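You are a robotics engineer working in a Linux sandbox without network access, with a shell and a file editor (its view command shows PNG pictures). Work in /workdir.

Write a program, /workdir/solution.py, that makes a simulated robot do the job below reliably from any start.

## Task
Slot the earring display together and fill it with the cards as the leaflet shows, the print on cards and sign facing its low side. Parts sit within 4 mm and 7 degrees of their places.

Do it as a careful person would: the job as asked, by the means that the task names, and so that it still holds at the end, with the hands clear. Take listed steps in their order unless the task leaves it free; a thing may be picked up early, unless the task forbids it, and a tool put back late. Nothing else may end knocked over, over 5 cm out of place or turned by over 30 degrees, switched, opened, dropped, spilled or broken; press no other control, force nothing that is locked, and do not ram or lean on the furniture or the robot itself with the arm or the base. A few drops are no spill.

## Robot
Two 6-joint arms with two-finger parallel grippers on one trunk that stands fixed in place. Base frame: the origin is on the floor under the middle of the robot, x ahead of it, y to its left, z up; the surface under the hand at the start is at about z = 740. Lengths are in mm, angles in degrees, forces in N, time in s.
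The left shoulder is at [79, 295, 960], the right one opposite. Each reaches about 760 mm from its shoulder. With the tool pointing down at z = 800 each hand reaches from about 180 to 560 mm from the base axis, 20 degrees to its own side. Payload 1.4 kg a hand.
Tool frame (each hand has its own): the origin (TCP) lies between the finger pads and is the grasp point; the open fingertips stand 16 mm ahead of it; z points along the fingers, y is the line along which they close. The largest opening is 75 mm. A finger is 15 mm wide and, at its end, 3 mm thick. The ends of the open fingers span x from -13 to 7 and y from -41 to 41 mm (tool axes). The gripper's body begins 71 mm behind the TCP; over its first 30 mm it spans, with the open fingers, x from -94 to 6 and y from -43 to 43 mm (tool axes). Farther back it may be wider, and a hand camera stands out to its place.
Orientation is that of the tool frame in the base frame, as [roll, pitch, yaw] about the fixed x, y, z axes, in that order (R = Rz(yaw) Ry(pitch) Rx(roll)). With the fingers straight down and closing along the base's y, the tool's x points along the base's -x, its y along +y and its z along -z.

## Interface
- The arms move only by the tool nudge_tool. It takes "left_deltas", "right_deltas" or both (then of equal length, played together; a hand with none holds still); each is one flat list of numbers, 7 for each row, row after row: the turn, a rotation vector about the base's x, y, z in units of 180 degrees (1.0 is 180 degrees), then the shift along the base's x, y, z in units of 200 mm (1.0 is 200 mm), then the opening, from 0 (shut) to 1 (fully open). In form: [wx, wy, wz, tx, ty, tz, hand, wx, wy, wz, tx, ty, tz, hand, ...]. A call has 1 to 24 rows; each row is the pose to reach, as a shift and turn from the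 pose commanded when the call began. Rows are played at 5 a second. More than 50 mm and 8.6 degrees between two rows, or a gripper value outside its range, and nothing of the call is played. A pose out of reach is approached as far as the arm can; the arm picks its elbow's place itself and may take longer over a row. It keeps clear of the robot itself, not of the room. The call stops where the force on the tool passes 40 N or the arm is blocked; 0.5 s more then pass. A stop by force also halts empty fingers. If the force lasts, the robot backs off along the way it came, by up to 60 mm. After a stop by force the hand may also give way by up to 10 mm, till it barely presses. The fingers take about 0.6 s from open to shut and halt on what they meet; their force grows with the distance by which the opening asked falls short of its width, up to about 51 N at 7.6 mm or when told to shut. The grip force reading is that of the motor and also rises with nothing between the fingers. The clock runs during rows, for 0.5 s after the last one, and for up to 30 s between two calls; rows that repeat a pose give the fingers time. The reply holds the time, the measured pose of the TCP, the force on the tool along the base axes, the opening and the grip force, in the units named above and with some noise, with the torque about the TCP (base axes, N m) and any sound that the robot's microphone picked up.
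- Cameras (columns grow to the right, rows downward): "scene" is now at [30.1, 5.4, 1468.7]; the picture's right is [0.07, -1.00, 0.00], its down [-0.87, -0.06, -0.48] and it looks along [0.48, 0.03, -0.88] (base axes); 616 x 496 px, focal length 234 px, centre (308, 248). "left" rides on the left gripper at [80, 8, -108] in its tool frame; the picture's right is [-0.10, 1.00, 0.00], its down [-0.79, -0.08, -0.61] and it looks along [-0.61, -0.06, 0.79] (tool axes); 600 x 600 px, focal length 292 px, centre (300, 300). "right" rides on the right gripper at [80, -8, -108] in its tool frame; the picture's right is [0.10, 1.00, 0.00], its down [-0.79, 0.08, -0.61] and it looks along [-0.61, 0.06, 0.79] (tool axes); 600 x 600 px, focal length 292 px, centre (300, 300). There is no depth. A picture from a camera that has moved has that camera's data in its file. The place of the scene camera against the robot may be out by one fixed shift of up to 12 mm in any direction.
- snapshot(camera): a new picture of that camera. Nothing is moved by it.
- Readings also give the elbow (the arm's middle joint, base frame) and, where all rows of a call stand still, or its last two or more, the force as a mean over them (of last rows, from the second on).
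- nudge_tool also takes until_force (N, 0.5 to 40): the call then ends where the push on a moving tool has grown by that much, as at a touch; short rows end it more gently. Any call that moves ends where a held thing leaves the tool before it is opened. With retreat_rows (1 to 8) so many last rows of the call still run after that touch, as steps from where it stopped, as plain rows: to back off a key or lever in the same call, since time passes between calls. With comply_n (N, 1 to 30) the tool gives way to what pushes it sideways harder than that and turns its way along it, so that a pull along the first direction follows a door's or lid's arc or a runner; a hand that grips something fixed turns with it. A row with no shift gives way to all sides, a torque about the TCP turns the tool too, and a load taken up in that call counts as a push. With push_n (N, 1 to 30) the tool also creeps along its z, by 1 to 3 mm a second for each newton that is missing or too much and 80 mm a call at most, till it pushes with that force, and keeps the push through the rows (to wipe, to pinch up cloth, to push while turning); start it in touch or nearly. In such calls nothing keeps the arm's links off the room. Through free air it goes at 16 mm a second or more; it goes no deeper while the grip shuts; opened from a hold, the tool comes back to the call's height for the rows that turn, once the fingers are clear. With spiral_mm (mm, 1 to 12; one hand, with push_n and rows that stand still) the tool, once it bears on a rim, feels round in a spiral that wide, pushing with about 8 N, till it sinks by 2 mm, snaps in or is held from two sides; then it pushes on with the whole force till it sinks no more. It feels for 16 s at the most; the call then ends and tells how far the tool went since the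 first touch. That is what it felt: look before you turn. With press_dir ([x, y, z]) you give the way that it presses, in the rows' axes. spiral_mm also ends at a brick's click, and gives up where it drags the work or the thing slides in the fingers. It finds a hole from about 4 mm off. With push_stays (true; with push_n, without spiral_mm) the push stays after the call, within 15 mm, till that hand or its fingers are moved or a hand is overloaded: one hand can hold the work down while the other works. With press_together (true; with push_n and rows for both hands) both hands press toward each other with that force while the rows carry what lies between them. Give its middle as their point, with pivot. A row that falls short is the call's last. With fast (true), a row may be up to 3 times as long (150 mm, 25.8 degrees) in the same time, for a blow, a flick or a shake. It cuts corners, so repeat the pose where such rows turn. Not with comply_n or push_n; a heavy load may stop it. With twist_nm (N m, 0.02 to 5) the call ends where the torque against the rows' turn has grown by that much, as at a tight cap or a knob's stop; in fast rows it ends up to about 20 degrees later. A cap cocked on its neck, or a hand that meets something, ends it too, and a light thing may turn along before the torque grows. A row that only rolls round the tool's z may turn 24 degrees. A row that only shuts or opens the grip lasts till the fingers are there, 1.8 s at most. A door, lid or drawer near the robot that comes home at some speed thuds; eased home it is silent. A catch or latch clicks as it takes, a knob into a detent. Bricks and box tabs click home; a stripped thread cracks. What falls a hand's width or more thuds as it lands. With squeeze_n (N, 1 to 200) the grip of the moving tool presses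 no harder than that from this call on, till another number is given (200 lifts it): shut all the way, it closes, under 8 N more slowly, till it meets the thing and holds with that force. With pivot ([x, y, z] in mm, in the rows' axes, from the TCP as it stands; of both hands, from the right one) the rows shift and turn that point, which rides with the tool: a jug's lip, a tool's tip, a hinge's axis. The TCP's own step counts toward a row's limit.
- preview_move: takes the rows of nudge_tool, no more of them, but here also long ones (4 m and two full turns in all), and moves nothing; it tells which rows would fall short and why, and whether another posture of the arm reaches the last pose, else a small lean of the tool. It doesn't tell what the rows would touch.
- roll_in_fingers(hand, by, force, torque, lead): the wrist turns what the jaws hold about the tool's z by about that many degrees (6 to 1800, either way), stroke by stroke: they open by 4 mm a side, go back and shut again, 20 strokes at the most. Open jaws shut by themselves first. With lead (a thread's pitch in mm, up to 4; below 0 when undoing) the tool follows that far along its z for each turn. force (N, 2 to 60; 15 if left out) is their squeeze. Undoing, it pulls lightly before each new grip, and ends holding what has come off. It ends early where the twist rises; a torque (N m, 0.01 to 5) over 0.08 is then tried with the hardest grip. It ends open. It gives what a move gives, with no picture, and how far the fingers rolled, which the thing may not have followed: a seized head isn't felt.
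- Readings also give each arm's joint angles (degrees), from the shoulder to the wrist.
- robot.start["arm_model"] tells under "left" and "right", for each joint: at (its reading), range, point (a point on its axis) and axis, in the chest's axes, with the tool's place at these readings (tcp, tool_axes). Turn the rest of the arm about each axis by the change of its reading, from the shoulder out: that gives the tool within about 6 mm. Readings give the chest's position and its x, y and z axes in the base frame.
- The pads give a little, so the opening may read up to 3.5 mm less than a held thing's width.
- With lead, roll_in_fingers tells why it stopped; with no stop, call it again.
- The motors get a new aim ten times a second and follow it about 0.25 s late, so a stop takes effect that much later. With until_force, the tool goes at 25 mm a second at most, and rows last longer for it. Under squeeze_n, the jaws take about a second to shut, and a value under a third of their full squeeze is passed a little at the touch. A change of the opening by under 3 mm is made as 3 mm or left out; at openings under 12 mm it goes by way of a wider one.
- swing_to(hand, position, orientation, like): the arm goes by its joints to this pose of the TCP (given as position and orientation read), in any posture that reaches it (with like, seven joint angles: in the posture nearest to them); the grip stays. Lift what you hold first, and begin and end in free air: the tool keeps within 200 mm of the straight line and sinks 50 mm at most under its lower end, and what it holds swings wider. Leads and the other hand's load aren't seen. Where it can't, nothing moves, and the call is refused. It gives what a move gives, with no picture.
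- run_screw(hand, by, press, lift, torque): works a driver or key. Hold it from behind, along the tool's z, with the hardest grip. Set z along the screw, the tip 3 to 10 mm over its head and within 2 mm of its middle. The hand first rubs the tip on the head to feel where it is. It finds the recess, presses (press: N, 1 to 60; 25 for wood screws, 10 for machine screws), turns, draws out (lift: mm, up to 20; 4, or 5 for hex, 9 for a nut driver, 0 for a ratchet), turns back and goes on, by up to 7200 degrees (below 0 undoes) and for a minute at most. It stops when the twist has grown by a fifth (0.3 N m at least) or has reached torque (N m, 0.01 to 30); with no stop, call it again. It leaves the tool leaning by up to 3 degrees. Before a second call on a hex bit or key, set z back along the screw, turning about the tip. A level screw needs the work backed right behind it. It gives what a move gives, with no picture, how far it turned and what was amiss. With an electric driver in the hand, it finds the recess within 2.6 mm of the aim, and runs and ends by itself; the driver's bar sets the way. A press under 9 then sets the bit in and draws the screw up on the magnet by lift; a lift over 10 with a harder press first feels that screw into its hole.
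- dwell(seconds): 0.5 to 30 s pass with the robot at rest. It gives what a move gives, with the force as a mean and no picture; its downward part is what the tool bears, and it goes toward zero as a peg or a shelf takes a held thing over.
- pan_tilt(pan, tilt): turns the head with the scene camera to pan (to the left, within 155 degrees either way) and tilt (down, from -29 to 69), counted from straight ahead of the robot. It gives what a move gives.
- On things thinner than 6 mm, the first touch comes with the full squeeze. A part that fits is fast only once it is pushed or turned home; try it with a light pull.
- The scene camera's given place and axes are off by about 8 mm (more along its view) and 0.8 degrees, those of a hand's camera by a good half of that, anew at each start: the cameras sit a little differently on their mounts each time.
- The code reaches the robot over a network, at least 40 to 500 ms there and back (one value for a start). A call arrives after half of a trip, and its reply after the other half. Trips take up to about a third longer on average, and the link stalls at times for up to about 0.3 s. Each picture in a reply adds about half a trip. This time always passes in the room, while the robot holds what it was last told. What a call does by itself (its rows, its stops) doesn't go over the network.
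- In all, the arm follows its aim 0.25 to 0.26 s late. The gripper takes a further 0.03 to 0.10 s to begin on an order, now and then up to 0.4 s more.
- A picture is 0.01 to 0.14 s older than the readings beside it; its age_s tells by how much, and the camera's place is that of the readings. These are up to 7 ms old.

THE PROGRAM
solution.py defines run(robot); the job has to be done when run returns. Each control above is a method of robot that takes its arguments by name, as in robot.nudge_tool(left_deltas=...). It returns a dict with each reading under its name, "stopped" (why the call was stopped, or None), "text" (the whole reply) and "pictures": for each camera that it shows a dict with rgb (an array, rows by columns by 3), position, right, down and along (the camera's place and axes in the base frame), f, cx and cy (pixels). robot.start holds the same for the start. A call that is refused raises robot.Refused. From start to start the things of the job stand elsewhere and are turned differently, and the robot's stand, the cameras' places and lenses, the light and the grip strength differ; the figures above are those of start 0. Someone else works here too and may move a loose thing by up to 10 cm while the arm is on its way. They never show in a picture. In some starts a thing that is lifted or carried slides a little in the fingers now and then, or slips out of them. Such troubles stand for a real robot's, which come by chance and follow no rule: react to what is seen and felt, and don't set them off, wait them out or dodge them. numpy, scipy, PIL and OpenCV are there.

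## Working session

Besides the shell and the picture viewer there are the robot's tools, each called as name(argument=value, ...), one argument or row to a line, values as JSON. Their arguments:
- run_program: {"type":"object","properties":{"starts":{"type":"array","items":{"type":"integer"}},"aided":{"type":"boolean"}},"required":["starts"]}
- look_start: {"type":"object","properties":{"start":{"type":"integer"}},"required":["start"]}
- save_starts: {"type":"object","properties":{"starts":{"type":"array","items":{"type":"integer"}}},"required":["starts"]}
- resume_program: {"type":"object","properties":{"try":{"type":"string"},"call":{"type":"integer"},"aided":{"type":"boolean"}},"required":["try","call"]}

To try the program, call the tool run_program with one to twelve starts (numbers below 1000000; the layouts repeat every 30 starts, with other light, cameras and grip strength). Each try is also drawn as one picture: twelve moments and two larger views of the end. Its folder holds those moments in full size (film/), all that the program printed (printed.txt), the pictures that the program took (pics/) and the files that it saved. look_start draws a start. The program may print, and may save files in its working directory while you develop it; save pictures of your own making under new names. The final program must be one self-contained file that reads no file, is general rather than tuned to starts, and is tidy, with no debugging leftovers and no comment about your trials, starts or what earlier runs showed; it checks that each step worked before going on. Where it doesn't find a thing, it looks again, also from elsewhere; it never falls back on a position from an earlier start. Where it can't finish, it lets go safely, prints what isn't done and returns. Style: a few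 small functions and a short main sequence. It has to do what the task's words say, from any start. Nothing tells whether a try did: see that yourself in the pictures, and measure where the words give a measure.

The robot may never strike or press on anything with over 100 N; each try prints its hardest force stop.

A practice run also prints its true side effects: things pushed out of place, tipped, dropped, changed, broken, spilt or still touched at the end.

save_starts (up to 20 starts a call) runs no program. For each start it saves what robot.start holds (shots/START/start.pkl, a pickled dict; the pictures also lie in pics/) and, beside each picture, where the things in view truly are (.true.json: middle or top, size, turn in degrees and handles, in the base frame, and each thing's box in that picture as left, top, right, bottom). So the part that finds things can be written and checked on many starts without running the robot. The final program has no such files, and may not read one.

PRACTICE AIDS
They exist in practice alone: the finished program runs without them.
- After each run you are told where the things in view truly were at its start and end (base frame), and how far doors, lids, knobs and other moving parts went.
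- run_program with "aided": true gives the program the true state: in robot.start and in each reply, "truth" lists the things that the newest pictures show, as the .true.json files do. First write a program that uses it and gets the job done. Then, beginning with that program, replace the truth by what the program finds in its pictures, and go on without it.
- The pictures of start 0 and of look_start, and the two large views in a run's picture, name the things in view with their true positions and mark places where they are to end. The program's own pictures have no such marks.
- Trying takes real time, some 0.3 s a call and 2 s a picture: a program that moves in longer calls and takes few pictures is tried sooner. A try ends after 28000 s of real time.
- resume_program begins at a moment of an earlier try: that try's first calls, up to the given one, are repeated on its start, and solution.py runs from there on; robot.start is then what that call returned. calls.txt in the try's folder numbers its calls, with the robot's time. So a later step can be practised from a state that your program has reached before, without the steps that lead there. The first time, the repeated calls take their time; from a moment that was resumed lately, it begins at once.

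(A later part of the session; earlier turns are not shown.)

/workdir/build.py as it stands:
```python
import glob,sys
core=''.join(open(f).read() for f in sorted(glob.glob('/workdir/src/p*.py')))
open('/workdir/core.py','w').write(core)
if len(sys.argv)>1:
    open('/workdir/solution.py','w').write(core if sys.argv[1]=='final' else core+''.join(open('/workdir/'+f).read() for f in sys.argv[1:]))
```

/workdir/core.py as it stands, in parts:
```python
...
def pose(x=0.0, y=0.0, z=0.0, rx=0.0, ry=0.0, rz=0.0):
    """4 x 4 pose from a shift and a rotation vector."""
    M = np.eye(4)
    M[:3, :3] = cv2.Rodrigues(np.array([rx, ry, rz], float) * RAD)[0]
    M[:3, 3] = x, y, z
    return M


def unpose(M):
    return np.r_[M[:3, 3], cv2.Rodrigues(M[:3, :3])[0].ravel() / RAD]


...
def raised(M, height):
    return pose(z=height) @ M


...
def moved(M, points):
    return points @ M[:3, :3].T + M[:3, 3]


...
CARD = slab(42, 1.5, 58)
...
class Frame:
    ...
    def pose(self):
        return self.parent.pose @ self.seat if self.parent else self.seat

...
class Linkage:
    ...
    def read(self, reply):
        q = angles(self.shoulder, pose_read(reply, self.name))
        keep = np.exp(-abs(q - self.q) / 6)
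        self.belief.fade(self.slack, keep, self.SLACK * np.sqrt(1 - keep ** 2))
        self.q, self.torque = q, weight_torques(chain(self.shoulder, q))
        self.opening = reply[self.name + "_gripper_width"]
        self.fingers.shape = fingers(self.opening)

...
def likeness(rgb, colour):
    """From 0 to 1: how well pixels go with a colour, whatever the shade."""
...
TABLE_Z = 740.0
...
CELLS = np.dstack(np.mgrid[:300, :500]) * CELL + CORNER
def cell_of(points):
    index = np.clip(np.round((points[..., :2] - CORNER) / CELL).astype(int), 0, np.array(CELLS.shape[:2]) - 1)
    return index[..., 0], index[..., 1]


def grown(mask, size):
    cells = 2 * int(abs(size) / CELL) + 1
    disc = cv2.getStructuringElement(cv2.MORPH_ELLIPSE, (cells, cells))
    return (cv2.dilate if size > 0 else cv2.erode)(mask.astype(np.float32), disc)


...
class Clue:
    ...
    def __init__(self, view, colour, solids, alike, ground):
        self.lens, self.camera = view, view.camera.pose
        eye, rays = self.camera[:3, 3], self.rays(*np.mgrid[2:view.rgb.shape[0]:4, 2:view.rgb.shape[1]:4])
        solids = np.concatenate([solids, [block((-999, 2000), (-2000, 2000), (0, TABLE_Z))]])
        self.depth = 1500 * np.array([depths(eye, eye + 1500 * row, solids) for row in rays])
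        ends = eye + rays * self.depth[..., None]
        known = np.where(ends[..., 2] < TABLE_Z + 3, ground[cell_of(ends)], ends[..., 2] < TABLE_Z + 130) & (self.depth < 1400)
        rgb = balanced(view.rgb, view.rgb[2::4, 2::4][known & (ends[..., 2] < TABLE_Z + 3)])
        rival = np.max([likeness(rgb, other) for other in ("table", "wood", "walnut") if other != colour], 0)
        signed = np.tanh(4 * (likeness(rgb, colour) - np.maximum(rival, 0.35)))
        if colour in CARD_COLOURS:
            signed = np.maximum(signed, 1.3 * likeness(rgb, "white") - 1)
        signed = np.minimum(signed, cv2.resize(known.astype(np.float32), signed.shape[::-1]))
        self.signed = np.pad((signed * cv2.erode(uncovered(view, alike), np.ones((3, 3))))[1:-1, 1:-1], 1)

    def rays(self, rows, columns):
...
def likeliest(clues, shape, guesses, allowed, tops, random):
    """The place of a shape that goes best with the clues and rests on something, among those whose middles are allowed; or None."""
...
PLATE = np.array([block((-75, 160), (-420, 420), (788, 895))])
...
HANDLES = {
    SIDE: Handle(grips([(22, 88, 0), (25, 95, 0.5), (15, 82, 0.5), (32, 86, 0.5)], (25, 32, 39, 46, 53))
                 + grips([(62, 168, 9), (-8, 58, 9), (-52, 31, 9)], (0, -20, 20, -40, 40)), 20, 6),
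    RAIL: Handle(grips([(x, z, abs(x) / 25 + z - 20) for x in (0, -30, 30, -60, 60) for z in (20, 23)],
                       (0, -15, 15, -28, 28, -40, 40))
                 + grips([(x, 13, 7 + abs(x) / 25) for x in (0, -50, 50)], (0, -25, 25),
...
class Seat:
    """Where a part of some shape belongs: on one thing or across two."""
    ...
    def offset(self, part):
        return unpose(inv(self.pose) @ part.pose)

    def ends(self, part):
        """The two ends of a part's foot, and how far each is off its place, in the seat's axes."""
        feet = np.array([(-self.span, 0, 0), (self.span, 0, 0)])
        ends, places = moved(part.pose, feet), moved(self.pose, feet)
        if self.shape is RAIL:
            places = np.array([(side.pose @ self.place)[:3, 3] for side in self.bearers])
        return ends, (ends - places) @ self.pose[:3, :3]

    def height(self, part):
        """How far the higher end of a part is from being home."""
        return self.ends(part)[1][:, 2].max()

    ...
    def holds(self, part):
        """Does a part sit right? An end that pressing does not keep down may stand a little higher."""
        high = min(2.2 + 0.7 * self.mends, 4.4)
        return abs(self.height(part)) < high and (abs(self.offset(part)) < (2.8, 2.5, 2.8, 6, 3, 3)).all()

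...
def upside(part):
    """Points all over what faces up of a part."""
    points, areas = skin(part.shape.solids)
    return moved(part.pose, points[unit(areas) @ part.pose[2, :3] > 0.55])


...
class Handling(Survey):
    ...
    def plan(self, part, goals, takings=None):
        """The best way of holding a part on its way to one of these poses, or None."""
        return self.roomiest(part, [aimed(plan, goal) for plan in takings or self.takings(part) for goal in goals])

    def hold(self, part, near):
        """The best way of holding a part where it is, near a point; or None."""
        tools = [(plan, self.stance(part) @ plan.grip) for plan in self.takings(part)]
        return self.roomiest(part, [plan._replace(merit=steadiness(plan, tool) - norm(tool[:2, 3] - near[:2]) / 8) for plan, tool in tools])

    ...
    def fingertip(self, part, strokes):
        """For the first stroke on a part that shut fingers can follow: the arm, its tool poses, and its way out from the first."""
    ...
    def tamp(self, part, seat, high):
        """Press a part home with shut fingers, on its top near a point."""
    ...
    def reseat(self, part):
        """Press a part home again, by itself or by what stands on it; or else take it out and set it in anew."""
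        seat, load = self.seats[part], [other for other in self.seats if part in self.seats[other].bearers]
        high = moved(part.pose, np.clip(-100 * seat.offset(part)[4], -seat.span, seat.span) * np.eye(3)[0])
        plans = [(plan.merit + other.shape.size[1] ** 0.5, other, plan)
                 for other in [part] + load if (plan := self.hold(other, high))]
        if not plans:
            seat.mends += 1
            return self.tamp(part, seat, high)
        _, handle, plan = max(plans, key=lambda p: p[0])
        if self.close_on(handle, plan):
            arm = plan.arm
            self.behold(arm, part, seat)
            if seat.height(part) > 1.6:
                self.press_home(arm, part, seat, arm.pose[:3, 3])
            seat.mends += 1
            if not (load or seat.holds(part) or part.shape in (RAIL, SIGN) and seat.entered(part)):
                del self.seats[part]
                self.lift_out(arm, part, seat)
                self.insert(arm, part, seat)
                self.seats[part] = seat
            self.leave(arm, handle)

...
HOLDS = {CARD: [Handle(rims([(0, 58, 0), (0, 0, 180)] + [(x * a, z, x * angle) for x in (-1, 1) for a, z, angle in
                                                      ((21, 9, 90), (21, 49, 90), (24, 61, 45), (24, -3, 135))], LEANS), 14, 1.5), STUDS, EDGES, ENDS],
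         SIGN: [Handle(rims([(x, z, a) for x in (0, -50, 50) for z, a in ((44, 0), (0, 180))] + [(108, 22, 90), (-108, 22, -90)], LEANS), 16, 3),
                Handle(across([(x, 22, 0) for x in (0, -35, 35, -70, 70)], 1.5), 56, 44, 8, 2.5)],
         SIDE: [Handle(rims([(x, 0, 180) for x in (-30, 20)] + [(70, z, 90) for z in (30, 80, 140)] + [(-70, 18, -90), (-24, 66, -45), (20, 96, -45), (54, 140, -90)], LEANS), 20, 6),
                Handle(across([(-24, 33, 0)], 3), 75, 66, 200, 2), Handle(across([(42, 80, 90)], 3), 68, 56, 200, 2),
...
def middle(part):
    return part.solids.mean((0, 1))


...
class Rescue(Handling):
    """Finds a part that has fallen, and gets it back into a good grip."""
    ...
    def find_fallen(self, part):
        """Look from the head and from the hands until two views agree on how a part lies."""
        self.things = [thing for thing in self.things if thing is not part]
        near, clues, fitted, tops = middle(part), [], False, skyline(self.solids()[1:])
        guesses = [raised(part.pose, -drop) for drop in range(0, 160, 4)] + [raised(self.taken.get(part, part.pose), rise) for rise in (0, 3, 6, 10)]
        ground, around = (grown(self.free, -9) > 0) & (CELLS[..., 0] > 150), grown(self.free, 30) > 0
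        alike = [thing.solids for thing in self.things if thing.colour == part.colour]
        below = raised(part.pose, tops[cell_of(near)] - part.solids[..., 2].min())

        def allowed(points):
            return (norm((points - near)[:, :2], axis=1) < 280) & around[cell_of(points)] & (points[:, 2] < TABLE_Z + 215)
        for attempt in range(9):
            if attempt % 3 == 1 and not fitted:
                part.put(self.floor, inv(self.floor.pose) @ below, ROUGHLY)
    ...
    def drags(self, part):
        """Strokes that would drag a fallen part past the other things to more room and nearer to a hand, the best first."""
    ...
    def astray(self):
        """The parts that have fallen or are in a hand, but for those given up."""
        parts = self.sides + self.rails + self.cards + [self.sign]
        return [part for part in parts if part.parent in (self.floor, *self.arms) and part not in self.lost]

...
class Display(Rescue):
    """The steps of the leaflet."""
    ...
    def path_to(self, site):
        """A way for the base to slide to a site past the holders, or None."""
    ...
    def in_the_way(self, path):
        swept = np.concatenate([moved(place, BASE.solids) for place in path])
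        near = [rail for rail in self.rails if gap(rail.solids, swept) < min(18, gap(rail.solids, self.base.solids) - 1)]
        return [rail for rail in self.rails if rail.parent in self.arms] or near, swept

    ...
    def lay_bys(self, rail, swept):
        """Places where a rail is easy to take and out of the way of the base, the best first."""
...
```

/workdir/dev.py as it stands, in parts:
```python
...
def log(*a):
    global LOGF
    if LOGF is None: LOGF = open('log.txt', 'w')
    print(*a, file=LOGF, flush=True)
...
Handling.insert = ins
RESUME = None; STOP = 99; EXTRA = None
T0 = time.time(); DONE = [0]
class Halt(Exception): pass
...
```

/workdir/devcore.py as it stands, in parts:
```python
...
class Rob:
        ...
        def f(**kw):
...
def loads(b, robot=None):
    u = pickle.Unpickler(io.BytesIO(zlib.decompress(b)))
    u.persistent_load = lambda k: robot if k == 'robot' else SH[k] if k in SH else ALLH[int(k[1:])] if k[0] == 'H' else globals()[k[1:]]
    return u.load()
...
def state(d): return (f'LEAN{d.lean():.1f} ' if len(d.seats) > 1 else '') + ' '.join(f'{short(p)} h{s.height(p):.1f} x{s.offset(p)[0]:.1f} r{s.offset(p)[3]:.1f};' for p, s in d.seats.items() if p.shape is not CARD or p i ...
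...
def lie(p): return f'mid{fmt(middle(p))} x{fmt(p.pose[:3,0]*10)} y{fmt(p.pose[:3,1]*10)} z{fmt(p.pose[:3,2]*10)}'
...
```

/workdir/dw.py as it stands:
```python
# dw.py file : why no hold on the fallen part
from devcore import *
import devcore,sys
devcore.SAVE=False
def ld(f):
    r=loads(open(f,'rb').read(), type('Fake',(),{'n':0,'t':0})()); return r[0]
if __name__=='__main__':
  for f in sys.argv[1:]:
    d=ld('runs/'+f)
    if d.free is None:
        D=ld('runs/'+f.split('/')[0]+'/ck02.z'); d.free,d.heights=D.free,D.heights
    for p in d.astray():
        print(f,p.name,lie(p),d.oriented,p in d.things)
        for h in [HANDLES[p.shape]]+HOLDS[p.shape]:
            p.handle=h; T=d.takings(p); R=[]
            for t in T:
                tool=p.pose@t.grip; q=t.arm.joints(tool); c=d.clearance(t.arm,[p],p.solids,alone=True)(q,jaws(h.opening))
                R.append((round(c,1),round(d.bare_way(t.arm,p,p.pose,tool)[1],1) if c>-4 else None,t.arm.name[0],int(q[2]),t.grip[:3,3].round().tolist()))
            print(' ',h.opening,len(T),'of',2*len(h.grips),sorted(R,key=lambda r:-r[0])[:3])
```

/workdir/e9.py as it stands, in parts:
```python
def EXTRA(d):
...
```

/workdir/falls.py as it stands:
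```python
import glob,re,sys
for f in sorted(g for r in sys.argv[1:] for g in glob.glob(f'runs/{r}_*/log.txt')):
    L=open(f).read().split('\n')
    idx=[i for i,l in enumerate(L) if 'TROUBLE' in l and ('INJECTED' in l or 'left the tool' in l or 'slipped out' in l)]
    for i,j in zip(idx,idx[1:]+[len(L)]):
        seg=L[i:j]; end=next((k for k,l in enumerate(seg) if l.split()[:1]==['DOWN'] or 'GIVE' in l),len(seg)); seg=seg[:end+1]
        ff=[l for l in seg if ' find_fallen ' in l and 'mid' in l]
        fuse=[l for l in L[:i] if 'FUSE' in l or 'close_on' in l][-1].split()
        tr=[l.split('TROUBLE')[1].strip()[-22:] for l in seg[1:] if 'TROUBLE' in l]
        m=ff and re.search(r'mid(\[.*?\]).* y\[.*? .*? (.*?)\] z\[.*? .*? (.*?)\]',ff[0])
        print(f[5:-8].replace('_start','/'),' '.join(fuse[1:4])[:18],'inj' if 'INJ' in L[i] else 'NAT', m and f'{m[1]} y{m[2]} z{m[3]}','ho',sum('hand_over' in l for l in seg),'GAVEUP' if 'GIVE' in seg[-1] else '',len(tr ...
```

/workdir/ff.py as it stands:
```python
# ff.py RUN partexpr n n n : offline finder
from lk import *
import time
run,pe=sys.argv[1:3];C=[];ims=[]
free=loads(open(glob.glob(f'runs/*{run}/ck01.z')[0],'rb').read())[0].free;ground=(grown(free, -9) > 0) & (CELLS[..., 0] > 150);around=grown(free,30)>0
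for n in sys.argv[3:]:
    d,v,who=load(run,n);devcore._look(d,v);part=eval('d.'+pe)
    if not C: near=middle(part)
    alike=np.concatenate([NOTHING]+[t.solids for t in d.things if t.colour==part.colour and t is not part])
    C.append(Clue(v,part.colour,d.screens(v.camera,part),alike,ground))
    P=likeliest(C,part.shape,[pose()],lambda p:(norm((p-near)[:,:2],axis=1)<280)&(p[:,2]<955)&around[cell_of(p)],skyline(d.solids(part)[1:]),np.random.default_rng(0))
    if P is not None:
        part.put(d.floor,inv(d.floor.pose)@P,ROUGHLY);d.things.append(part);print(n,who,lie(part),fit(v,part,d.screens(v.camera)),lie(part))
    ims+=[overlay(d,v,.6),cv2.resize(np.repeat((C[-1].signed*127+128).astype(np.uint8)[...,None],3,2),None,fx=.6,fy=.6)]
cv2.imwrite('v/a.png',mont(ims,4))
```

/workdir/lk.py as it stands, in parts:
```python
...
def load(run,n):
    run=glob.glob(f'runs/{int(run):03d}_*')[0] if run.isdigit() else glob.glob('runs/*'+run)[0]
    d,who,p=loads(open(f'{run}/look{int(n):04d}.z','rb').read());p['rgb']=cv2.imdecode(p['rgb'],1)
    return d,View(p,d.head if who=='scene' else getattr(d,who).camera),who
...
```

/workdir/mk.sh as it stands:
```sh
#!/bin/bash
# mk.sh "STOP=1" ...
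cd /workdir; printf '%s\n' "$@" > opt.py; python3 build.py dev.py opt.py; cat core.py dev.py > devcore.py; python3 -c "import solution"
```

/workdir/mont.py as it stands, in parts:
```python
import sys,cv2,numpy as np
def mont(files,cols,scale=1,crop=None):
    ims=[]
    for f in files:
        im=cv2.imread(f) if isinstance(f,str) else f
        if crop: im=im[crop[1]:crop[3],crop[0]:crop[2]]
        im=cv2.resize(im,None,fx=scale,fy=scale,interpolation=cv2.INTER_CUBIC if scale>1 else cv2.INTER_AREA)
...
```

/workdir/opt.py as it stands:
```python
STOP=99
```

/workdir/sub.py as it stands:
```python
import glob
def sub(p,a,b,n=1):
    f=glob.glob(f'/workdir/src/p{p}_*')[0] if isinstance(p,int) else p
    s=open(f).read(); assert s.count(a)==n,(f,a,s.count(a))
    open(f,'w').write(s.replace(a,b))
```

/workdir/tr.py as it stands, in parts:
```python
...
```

```bash
cd /workdir && python3 -c "
from lk import *
d,v,w=load('039_start63',1101)
for r in range(60,150,5):
    print(r, v.rgb[r,250].round(), likeness(v.rgb[r,250][None],'blue').round(2), likeness(v.rgb[r,250][None],'walnut').round(2))
print('table',v.rgb[150,550].round(),'wood',v.rgb[220,250].round(), 'floor', v.rgb[350,20].round())
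"; grep -n "blue" src/*.py | cut -c1-160; python3 falls.py 039 2>/dev/null | grep -i sign | cut -c1-200;  python3 falls.py 037 2>/dev/null | grep -i sign | cut -c1-200
```

```text
60 [48. 41. 28.] [0.11] [0.84]
65 [109.  81.  54.] [0.05] [0.87]
70 [107.  78.  51.] [0.05] [0.81]
75 [106.  77.  50.] [0.04] [0.79]
80 [99. 72. 45.] [0.04] [0.68]
85 [97. 71. 45.] [0.04] [0.73]
90 [87. 63. 41.] [0.05] [0.8]
95 [84. 61. 39.] [0.04] [0.78]
100 [33. 17.  5.] [0.01] [0.03]
105 [45. 26. 15.] [0.02] [0.3]
110 [65. 48. 30.] [0.05] [0.79]
115 [66. 46. 28.] [0.04] [0.64]
120 [53. 37. 25.] [0.06] [0.93]
125 [51. 39. 31.] [0.16] [1.]
130 [40. 43. 50.] [1.] [0.07]
135 [95. 69. 45.] [0.05] [0.81]
140 [98. 71. 42.] [0.03] [0.44]
145 [106.  76.  47.] [0.04] [0.61]
table [91. 89. 71.] wood [95. 68. 41.] floor [25. 22. 18.]
src/p3_vision.py:5:# log(red / green), log(blue / green), and how far from these a colour may be
src/p3_vision.py:8:           "blue": (-0.05, 0.15, 0.3), "black": (0.06, -0.1, 0.3), "table": (-0.12, -0.10, 0.16)}
src/p3_vision.py:14:    red, blue, room = COLOURS[colour]
src/p3_vision.py:16:    off = ((logs[..., 0] - logs[..., 1] - red) ** 2 + (logs[..., 2] - logs[..., 1] - blue) ** 2) / room ** 2
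src/p6_survey.py:23:        self.sign = Thing("sign", SIGN, "blue", self.stand, pose(0, 52, 6, rz=180), slotted)
039/63 sign 33 inj [] ho 0 GAVEUP 10 ['as fallen out of sight', 'ay to look at the sign']
039/65 sign 203 inj [429.3 -256.8 756.6] y9.8 z-1.7 ho 0 GAVEUP 8 ['as fallen out of reach']
039/69 sign 86 inj [442.5 -174.7 779.8] y-0.1 z-10.0 ho 2  0 []
039/83 sign 221 inj [447.4 -246.8 740.9] y10.0 z0.0 ho 2  0 []
037/11 sign 160 inj [497.7 -167.0 754.1] y9.9 z-0.3 ho 1  0 []
037/15 sign 235 inj [502.1 -244.6 756.2] y9.7 z-2.4 ho 1  0 []
037/24 sign 189 inj [402.8 -217.3 759.4] y-10.0 z0.0 ho 1  0 []
037/6 sign 294 inj [560.2 -298.8 741.6] y10.0 z-0.1 ho 1  0 []
```

```bash
cd /workdir && python3 - <<'E'
from sub import sub
sub(3,'''            signed = np.maximum(signed, 1.3 * likeness(rgb, "white") - 1)
''','''            signed = np.maximum(signed, 1.3 * likeness(rgb, "white") - 1)
        if colour == "blue":  # dark and glossy: at a glancing view it mirrors what it stands on
            signed *= np.where(signed > 0, rgb[..., 1] < 190, np.clip(rgb[..., 1] / 30 - 1.7, 0, 1))
''')
sub(8,"(grown(self.free, -9) > 0) & (CELLS[..., 0] > 150)","(grown(self.free, -9) > 0) & (CELLS[..., 0] > self.edge + 10)")
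s=open('ff.py').read()
s=s.replace("free=loads(open(glob.glob(f'runs/*{run}/ck01.z')[0],'rb').read())[0].free;ground=(grown(free, -9) > 0) & (CELLS[..., 0] > 150)","D=loads(open(glob.glob(f'runs/*{run}/ck01.z')[0],'rb').read())[0];free=D.free;ground=(grown(free, -9) > 0) & (CELLS[..., 0] > D.edge+10)")
open('ff.py','w').write(s)
E
./mk.sh STOP=99; python3 ff.py 039_start63 'astray()[0]' 1097 1101 1104 1108 1112 1116
```

```text
1097 scene mid[380.8 -41.4 794.2] x[-1.3 -9.9 0.3] y[-2.0 0.6 9.8] z[-9.7 1.2 -2.0] 0.0 mid[380.8 -41.4 794.2] x[-1.3 -9.9 0.3] y[-2.0 0.6 9.8] z[-9.7 1.2 -2.0]
1101 right mid[161.0 -309.2 838.7] x[-1.0 -6.2 7.7] y[-7.7 -4.5 -4.6] z[6.3 -6.4 -4.3] 0.0 mid[161.0 -309.2 838.7] x[-1.0 -6.2 7.7] y[-7.7 -4.5 -4.6] z[6.3 -6.4 -4.3]
1104 right mid[163.1 -334.7 839.5] x[0.6 5.8 -8.1] y[-8.2 -4.3 -3.7] z[-5.7 6.9 4.5] 0.0 mid[163.1 -334.7 839.5] x[0.6 5.8 -8.1] y[-8.2 -4.3 -3.7] z[-5.7 6.9 4.5]
1108 left mid[166.2 -325.4 812.7] x[0.8 -8.9 -4.4] y[-9.6 0.5 -2.7] z[2.6 4.4 -8.6] 0.0 mid[166.2 -325.4 812.7] x[0.8 -8.9 -4.4] y[-9.6 0.5 -2.7] z[2.6 4.4 -8.6]
1112 right mid[168.0 -302.1 825.3] x[-1.3 8.0 5.8] y[9.0 -1.5 4.1] z[4.2 5.8 -7.0] None mid[168.0 -302.1 825.3] x[-1.3 8.0 5.8] y[9.0 -1.5 4.1] z[4.2 5.8 -7.0]
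1116 right mid[190.3 -356.0 850.3] x[2.7 4.4 8.5] y[3.5 -8.7 3.4] z[8.9 2.1 -3.9] 0.32696831949585375 mid[189.2 -355.9 850.8] x[2.6 4.1 8.7] y[3.5 -8.8 3.1] z[9.0 2.2 -3.8]
```

View /workdir/v/a.png

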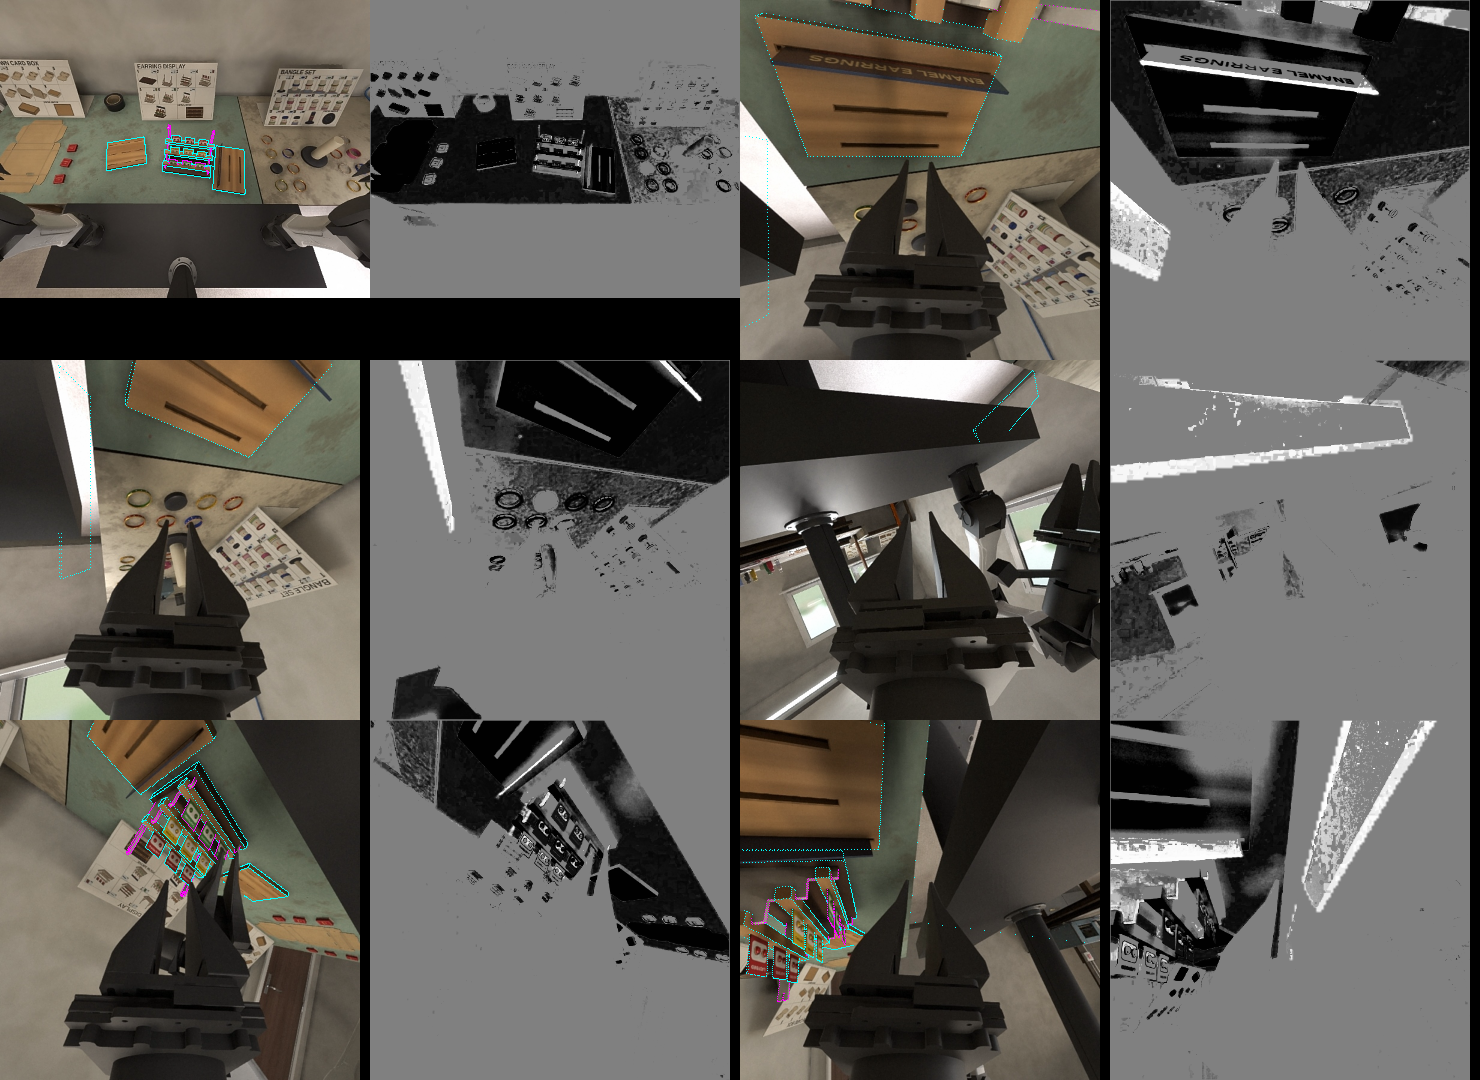

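```bash
cd /workdir && python3 - <<'E'
from sub import sub
sub(3,'''        known = np.where(ends[..., 2] < TABLE_Z + 3, ground[cell_of(ends)], ends[..., 2] < TABLE_Z + 130) & (self.depth < 1400)
''','''        known = np.where(ends[..., 2] < TABLE_Z + 3, ground[cell_of(ends)], ends[..., 2] < TABLE_Z + 130)
        known &= (self.depth < 1400) & (ends[..., 0] > PLATE[..., 0].max() + 10)
''')
sub(3,"signed *= np.where(signed > 0, rgb[..., 1] < 190, np.clip(rgb[..., 1] / 30 - 1.7, 0, 1))","signed = np.maximum(signed, -np.clip(rgb[..., 1] / 30 - 1.7, 0, 1))")
E
./mk.sh STOP=99; python3 ff.py 039_start63 'astray()[0]' 1097 1101 1104 1108 1112 1116
```

```text
1101 right mid[429.1 -31.6 745.8] x[9.8 -1.8 0.2] y[0.3 0.7 -10.0] z[1.7 9.8 0.8] None mid[429.1 -31.6 745.8] x[9.8 -1.8 0.2] y[0.3 0.7 -10.0] z[1.7 9.8 0.8]
1104 right mid[402.1 -25.5 775.3] x[-4.5 -8.9 0.8] y[3.9 -2.8 -8.8] z[8.0 -3.7 4.7] None mid[402.1 -25.5 775.3] x[-4.5 -8.9 0.8] y[3.9 -2.8 -8.8] z[8.0 -3.7 4.7]
1108 left mid[402.1 -25.5 775.3] x[-4.5 -8.9 0.8] y[3.9 -2.8 -8.8] z[8.0 -3.7 4.7] None mid[402.1 -25.5 775.3] x[-4.5 -8.9 0.8] y[3.9 -2.8 -8.8] z[8.0 -3.7 4.7]
1116 right mid[371.3 -183.0 773.5] x[9.9 -1.7 0.0] y[1.7 9.8 -0.5] z[0.1 0.5 10.0] 0.661805181845738 mid[363.5 -182.8 774.7] x[9.8 -1.9 0.8] y[1.9 9.8 -0.1] z[-0.7 0.2 10.0]
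```

View /workdir/v/a.png

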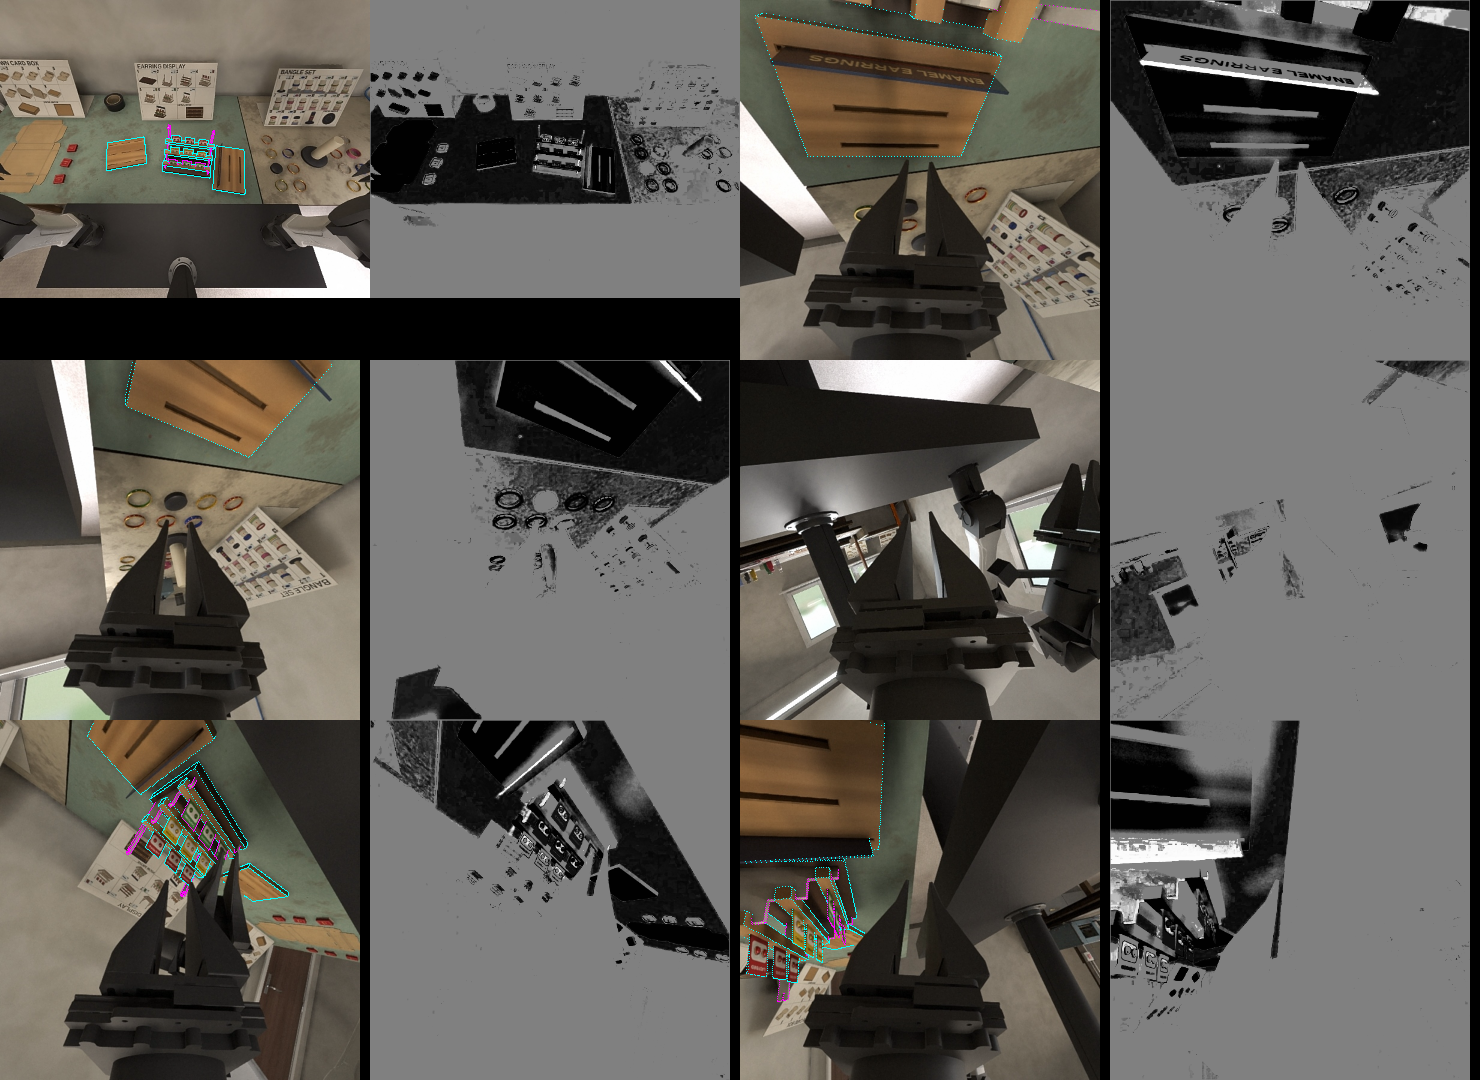

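```bash
cd /workdir && python3 - <<'E'
s=open('ff.py').read()
s=s.replace("if not C: near=middle(part)","if not C: near=middle(part);G=[raised(part.pose,-k) for k in range(0,160,4)]+[raised(d.stand.pose@p,r) for p in (pose(0,52,6,rz=180),pose(0,0,6),pose(0,-52,6)) for r in (0,3,6,10)]*(part.shape is not CARD)")
s=s.replace("likeliest(C,part.shape,[pose()],","likeliest(C,part.shape,G,")
open('ff.py','w').write(s)
E
python3 ff.py 039_start63 'astray()[0]' 1097 1101 1104 1112 1116; python3 ff.py 039_start76 'astray()[0]' 160 164 167 171
```

```text
1101 right mid[367.2 -180.5 790.0] x[-9.9 1.6 -0.5] y[-1.7 -9.7 1.8] z[-0.2 1.9 9.8] 0.0 mid[367.2 -180.5 790.0] x[-9.9 1.6 -0.5] y[-1.7 -9.7 1.8] z[-0.2 1.9 9.8]
1104 right mid[375.1 -182.0 775.5] x[-9.8 1.8 0.1] y[-1.8 -9.8 -0.3] z[0.1 -0.3 10.0] 0.8517964450805894 mid[376.1 -182.7 774.7] x[-9.8 1.6 0.8] y[-1.6 -9.9 -0.3] z[0.8 -0.4 10.0]
1112 right mid[377.4 -183.0 769.0] x[-9.9 1.6 0.2] y[-1.6 -9.9 0.0] z[0.2 -0.0 10.0] 0.42389143166293797 mid[375.5 -181.6 767.8] x[-9.9 1.6 -0.1] y[-1.6 -9.9 -0.6] z[-0.2 -0.6 10.0]
1116 right mid[363.0 -183.1 777.7] x[-9.9 1.6 -0.4] y[-1.6 -9.7 1.9] z[-0.1 1.9 9.8] 0.6463359553084279 mid[361.5 -186.7 777.6] x[-9.8 1.8 -0.7] y[-1.9 -9.8 0.6] z[-0.6 0.7 10.0]
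160 scene mid[555.8 -289.3 812.1] x[9.7 0.5 2.2] y[-0.1 9.9 -1.6] z[-2.3 1.6 9.6] 0.5940640541556322 mid[557.6 -289.1 810.0] x[9.8 0.6 1.8] y[-0.4 9.9 -1.1] z[-1.8 1.0 9.8]
164 right mid[572.4 -299.1 784.3] x[10.0 0.1 -0.2] y[-0.1 10.0 -0.9] z[0.1 0.9 10.0] None mid[572.4 -299.1 784.3] x[10.0 0.1 -0.2] y[-0.1 10.0 -0.9] z[0.1 0.9 10.0]
167 right mid[568.5 -297.5 786.8] x[10.0 0.2 0.1] y[-0.2 10.0 -1.0] z[-0.1 1.0 10.0] 0.5442056471363503 mid[571.1 -298.4 789.4] x[9.8 2.0 -0.1] y[-2.0 9.8 0.2] z[0.2 -0.2 10.0]
171 left mid[564.1 -293.1 798.1] x[10.0 0.2 -0.4] y[-0.3 10.0 -0.6] z[0.4 0.6 10.0] 0.5630769900603261 mid[564.4 -294.3 794.7] x[10.0 0.1 -0.8] y[-0.2 10.0 -0.2] z[0.8 0.2 10.0]
```

```bash
cd /workdir && ls runs/039_start65 runs/039_start74 runs/039_start81 runs/039_start66 runs/039_start70 | grep -v look | grep -v "^ck0" | tr '\n' ' '; cat > o1.py <<'E'
from dw import *
import time
def L(f):
    d=ld('runs/'+f); d.taken={}
    if d.free is None:
        D=ld('runs/'+f.split('/')[0]+'/ck01.z'); d.free,d.heights=D.free,D.heights
    return d
if __name__=='__main__':
    d=L('039_start66/ckfail.z'); t=time.time()
    path=d.path_to(d.site); rails,swept=d.in_the_way(path); print(len(rails))
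    P=d.lay_bys(rails[0],swept); print(len(P),[unpose(p)[[0,1,5]].round() for p in P[:4]],time.time()-t)
    for first in range(0,min(len(P),40),4):
        pl=d.plan(rails[0],P[first:first+4]); print(first, pl and (pl.arm.name,pl.merit))
        if pl: break
E
python3 o1.py
```

```text
runs/039_start65: calls.txt ckfail.z ckr108.z ckr1323.z ckr1339.z ckr1356.z ckr1372.z ckr1390.z ckr1407.z ckr1422.z ckr1440.z ckr698.z ckr845.z film film.png log.txt pics printed.txt solution.py  runs/039_start66: calls.txt ckfail.z ckr102.z ckr108.z ckr114.z ckr120.z ckr126.z ckr132.z ckr87.z ckr96.z film film.png log.txt pics printed.txt solution.py  runs/039_start70: calls.txt ckfail.z ckr1006.z ckr1071.z ckr1192.z ckr1255.z ckr1325.z ckr1395.z ckr1506.z ckr1569.z ckr217.z ckr419.z ckr622.z ckr702.z ckr749.z ckr800.z film film.png log.txt pics printed.txt solution.py  runs/039_start74: calls.txt ckfail.z ckr1192.z ckr1289.z ckr1350.z ckr1465.z ckr1527.z ckr1599.z ckr1657.z ckr1730.z ckr544.z ckr565.z ckr582.z ckr599.z ckr616.z ckr633.z ckr758.z ckr793.z ckr827.z ckr902.z film film.png log.txt pics printed.txt solution.py  runs/039_start81: calls.txt ckfail.z ckr410.z ckr616.z ckr746.z ckr762.z ckr777.z ckr792.z ckr807.z ckr822.z ckr836.z film film.png log.txt pics printed.txt solution.py 1
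143 [array([ 326., -371.,   88.]), array([400., 169.,  88.]), array([417., 173.,  72.]), array([405., 171.,  92.])] 3.3349456787109375
0 ('left', np.float64(12.999999999999886))
```

```bash
cd /workdir && cat > o2.py <<'E'
from o1 import *
for f in sys.argv[1:]:
    d=L(f)
    for p in d.astray():
        print(f,p.name,lie(p),d.oriented,p in d.things)
        if p not in d.things: continue
        for p.handle in [HANDLES[p.shape]]*d.oriented+HOLDS[p.shape]:
            t=time.time(); pl=d.hold(p,middle(p)); print('  hold',p.handle.opening,pl and (pl.arm.name,round(pl.merit,1)),round(time.time()-t,1))
        t=time.time()
        try:
            arm,tools,ways=d.fingertip(p,d.drags(p)); print('  drag',arm.name,moved(tools[0],np.array([0,0,16.])),moved(tools[-1],np.array([0,0,16.])),tools[0][:3,2],round(time.time()-t,1))
        except Trouble as e: print('  ',e,round(time.time()-t,1))
E
python3 o2.py 039_start65/ckr1339.z 039_start74/ckr582.z 039_start74/ckr793.z 039_start74/ckr565.z 039_start70/ckr702.z 039_start70/ckr749.z; cat > o3.py <<'E'
from o1 import *
d=L('039_start81/ckfail.z'); print(state(d))
for p,seat in d.seats.items():
    if not seat.holds(p):
        high = moved(p.pose, np.clip(-100 * seat.offset(p)[4], -seat.span, seat.span) * np.eye(3)[0]); print(p.name,high)
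        load=[o for o in d.seats if p in d.seats[o].bearers]
        for o in [p]+load:
            pl=d.hold(o,high); print(o.name,pl and (pl.arm.name,pl.merit,(o.pose@pl.grip)[:3,3]))
        t=time.time();r=d.fingertip(p, [[top] for top in sorted(upside(p), key=lambda top: norm((top - high)[:2]))[:25]]); print(r[0].name,moved(r[1][0],np.array([0,0,16.])),r[1][0][:3,2],time.time()-t)
E
python3 o3.py
```

```text
039_start65/ckr1339.z sign mid[429.3 -256.8 756.6] x[-8.5 -5.1 1.1] y[0.0 2.0 9.8] z[-5.2 8.3 -1.7] False True
  hold 16 None 0.5
  hold 56 None 0.1
  drag right [ 447.52 -268.05  759.59] [ 419.34 -313.31  759.59] [ 0.02 -0.05 -1.  ] 0.8
039_start74/ckr582.z red card mid[579.9 177.3 740.3] x[-7.9 -6.1 0.0] y[0.0 -0.0 -10.0] z[6.1 -7.9 0.0] True True
  hold 16 None 0.0
  hold 14 None 0.7
  hold 36 None 0.0
  hold 52 None 0.0
  hold 68 None 0.0
  drag left [599.86 189.72 743.72] [607.92 298.09 743.72] [ 0.48 -0.23 -0.85] 0.6
039_start74/ckr793.z yellow card mid[382.1 119.2 781.9] x[-0.3 -10.0 0.0] y[8.8 -0.2 4.7] z[-4.7 0.1 8.8] False True
  hold 14 ('left', np.float64(3.5)) 0.4
  hold 36 None 0.0
  hold 52 None 0.0
  hold 68 None 0.0
  drag left [372.36 127.67 807.49] [375.59 208.23 807.49] [ 0. -0. -1.] 0.7
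039_start74/ckr565.z red card mid[575.0 184.3 739.6] x[7.9 6.1 0.1] y[-0.1 -0.1 10.0] z[6.1 -7.9 -0.1] False True
  hold 14 None 0.7
  hold 36 None 0.0
  hold 52 None 0.0
  hold 68 None 0.0
  drag left [582.34 168.03 741.35] [576.68 294.68 741.35] [ 0.21 -0.07 -0.97] 0.6
039_start70/ckr702.z red card mid[305.8 -12.9 990.5] x[4.1 4.5 8.0] y[-0.8 8.8 -4.6] z[-9.1 1.2 4.0] False True
  hold 14 None 0.0
  hold 36 None 0.0
  hold 52 None 0.0
  hold 68 None 0.0
  drag right [ 319.96   -2.48 1009.66] [ 326.72   83.93 1009.66] [ 0.32  0.35 -0.88] 0.6
039_start70/ckr749.z red card mid[299.6 86.6 959.0] x[-8.8 4.6 1.5] y[-3.2 -7.9 5.2] z[3.5 4.1 8.4] False True
  hold 14 ('left', np.float64(11.8)) 0.0
  hold 36 ('left', np.float64(11.8)) 0.0
  hold 52 ('left', np.float64(11.8)) 0.0
  hold 68 ('left', np.float64(11.8)) 0.0
  drag right [302.89 102.95 986.24] [378.59 188.75 986.24] [ 0.14  0.72 -0.68] 0.6
LEAN-0.9 side h-0.2 x-0.4 r-1.0; side h0.2 x-0.0 r-0.7; rail h0.2 x0.1 r1.7; rail h6.9 x0.8 r0.2; rail h4.6 x-0.4 r4.8; red h-0.1 x-0.5 r4.5;
rail [ 407.75 -248.58  810.3 ]
rail ('left', np.float64(-9.160883837445326), array([ 378.03, -152.21,  829.84]))
left [ 418.35 -244.68  830.28] [ 0.34 -0.6  -0.73] 0.03884387016296387
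rail [315.28 -64.85 777.75]
rail ('left', np.float64(0.5857826094152951), array([ 323.39, -104.4 ,  796.99]))
left [321.98 -59.14 796.16] [ 0.    0.02 -1.  ] 0.059647560119628906
```

```bash
cd /workdir && python3 - <<'E'
from sub import sub
sub(7,'''                 for other in [part] + load if (plan := self.hold(other, high))]
''','''                 for other in [part] + load if (plan := self.hold(other, high)) and plan.merit > -6]
''')
sub('dev.py','''RESUME = None; STOP = 99; EXTRA = None
''','''STIR = 0; TAMP = 0
_tu = Rescue.take_up
def tu(s, part):
    if RS.random() < STIR and not getattr(part, 'stirred', 0): part.stirred = 1; s.misses = [(None, None)] * 3; log('  FORCED STIR')
    _tu(s, part)
Rescue.take_up = tu
_sr = Display.set_rails
def sr(s):
    _sr(s)
    if not getattr(s, 'tamped', 0):
        s.tamped = 1
        if RS.random() < TAMP:
            rail = s.rails[RS.integers(3)]; seat = s.seats[rail]; H = [3.0] * 2
            seat.height = lambda p: H.pop() if H and sys._getframe(1).f_code.co_name == 'tamp' else Seat.height(seat, p)
            log('  FORCED TAMP', state(s))
            try: s.tamp(rail, seat, moved(rail.pose, np.array([RS.choice([-100, 100]), 0, 0.])))
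            finally: del seat.height
            log('  STATE', state(s))
Display.set_rails = sr
RESUME = None; STOP = 99; EXTRA = None
''')
E
./mk.sh STOP=99; (OMP_NUM_THREADS=1 python3 fake.py 6 24 > f_a.txt 2>&1 &  OMP_NUM_THREADS=1 python3 fake.py 2 17 > f_b.txt 2>&1; wait); tail -n 6 f_a.txt f_b.txt | cut -c1-250; grep -n "reseat\|RESEAT" runs/039_start*/log.txt | wc -l; grep -h "plan \|hold " runs/039_start62/log.txt | head -5
```

```text
==> f_a.txt <==
6 site[387.6 -112.8 -96.1] t1129 cpu71 hauls1 aside3 cards11 drawn[-21.3 5.7] minJ3 [52, 63, 64, 64] []
24 site[356.3 27.7 -87.3] t1009 cpu70 hauls1 aside1 cards10 drawn[-28.6 16.5] minJ3 [67, 68, 71, 71] []

==> f_b.txt <==
2 site[412.4 -10.3 -100.6] t1008 cpu73 hauls1 aside2 cards9 drawn[0.0 0.0] minJ3 [55, 58, 58, 59] []
17 site[381.0 -52.8 -93.5] t1095 cpu70 hauls1 aside2 cards11 drawn[-15.6 -15.6] minJ3 [58, 61, 62, 65] []
33
 37 t98 plan rail left [0.0 0.0 20.0] tilt-0 flip1 lean0
 61 t174 plan rail left [0.0 0.0 20.0] tilt-0 flip1 lean0
 153 t420 plan rail left [0.0 0.0 20.0] tilt-28 flip1 lean0
 153 t420 plan rail left [0.0 0.0 20.0] tilt-28 flip1 lean0
 167 t456 plan rail left [1.6 -0.0 18.4] tilt-28 flip1 lean-0
```

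```bash
cd /workdir && ./mk.sh STOP=99 'SLIP={CARD:.12,SIDE:.25,RAIL:.2,SIGN:.4}' STIR=.25 TAMP=.5 && cp -r src src_040
```

```text
(no output)
```

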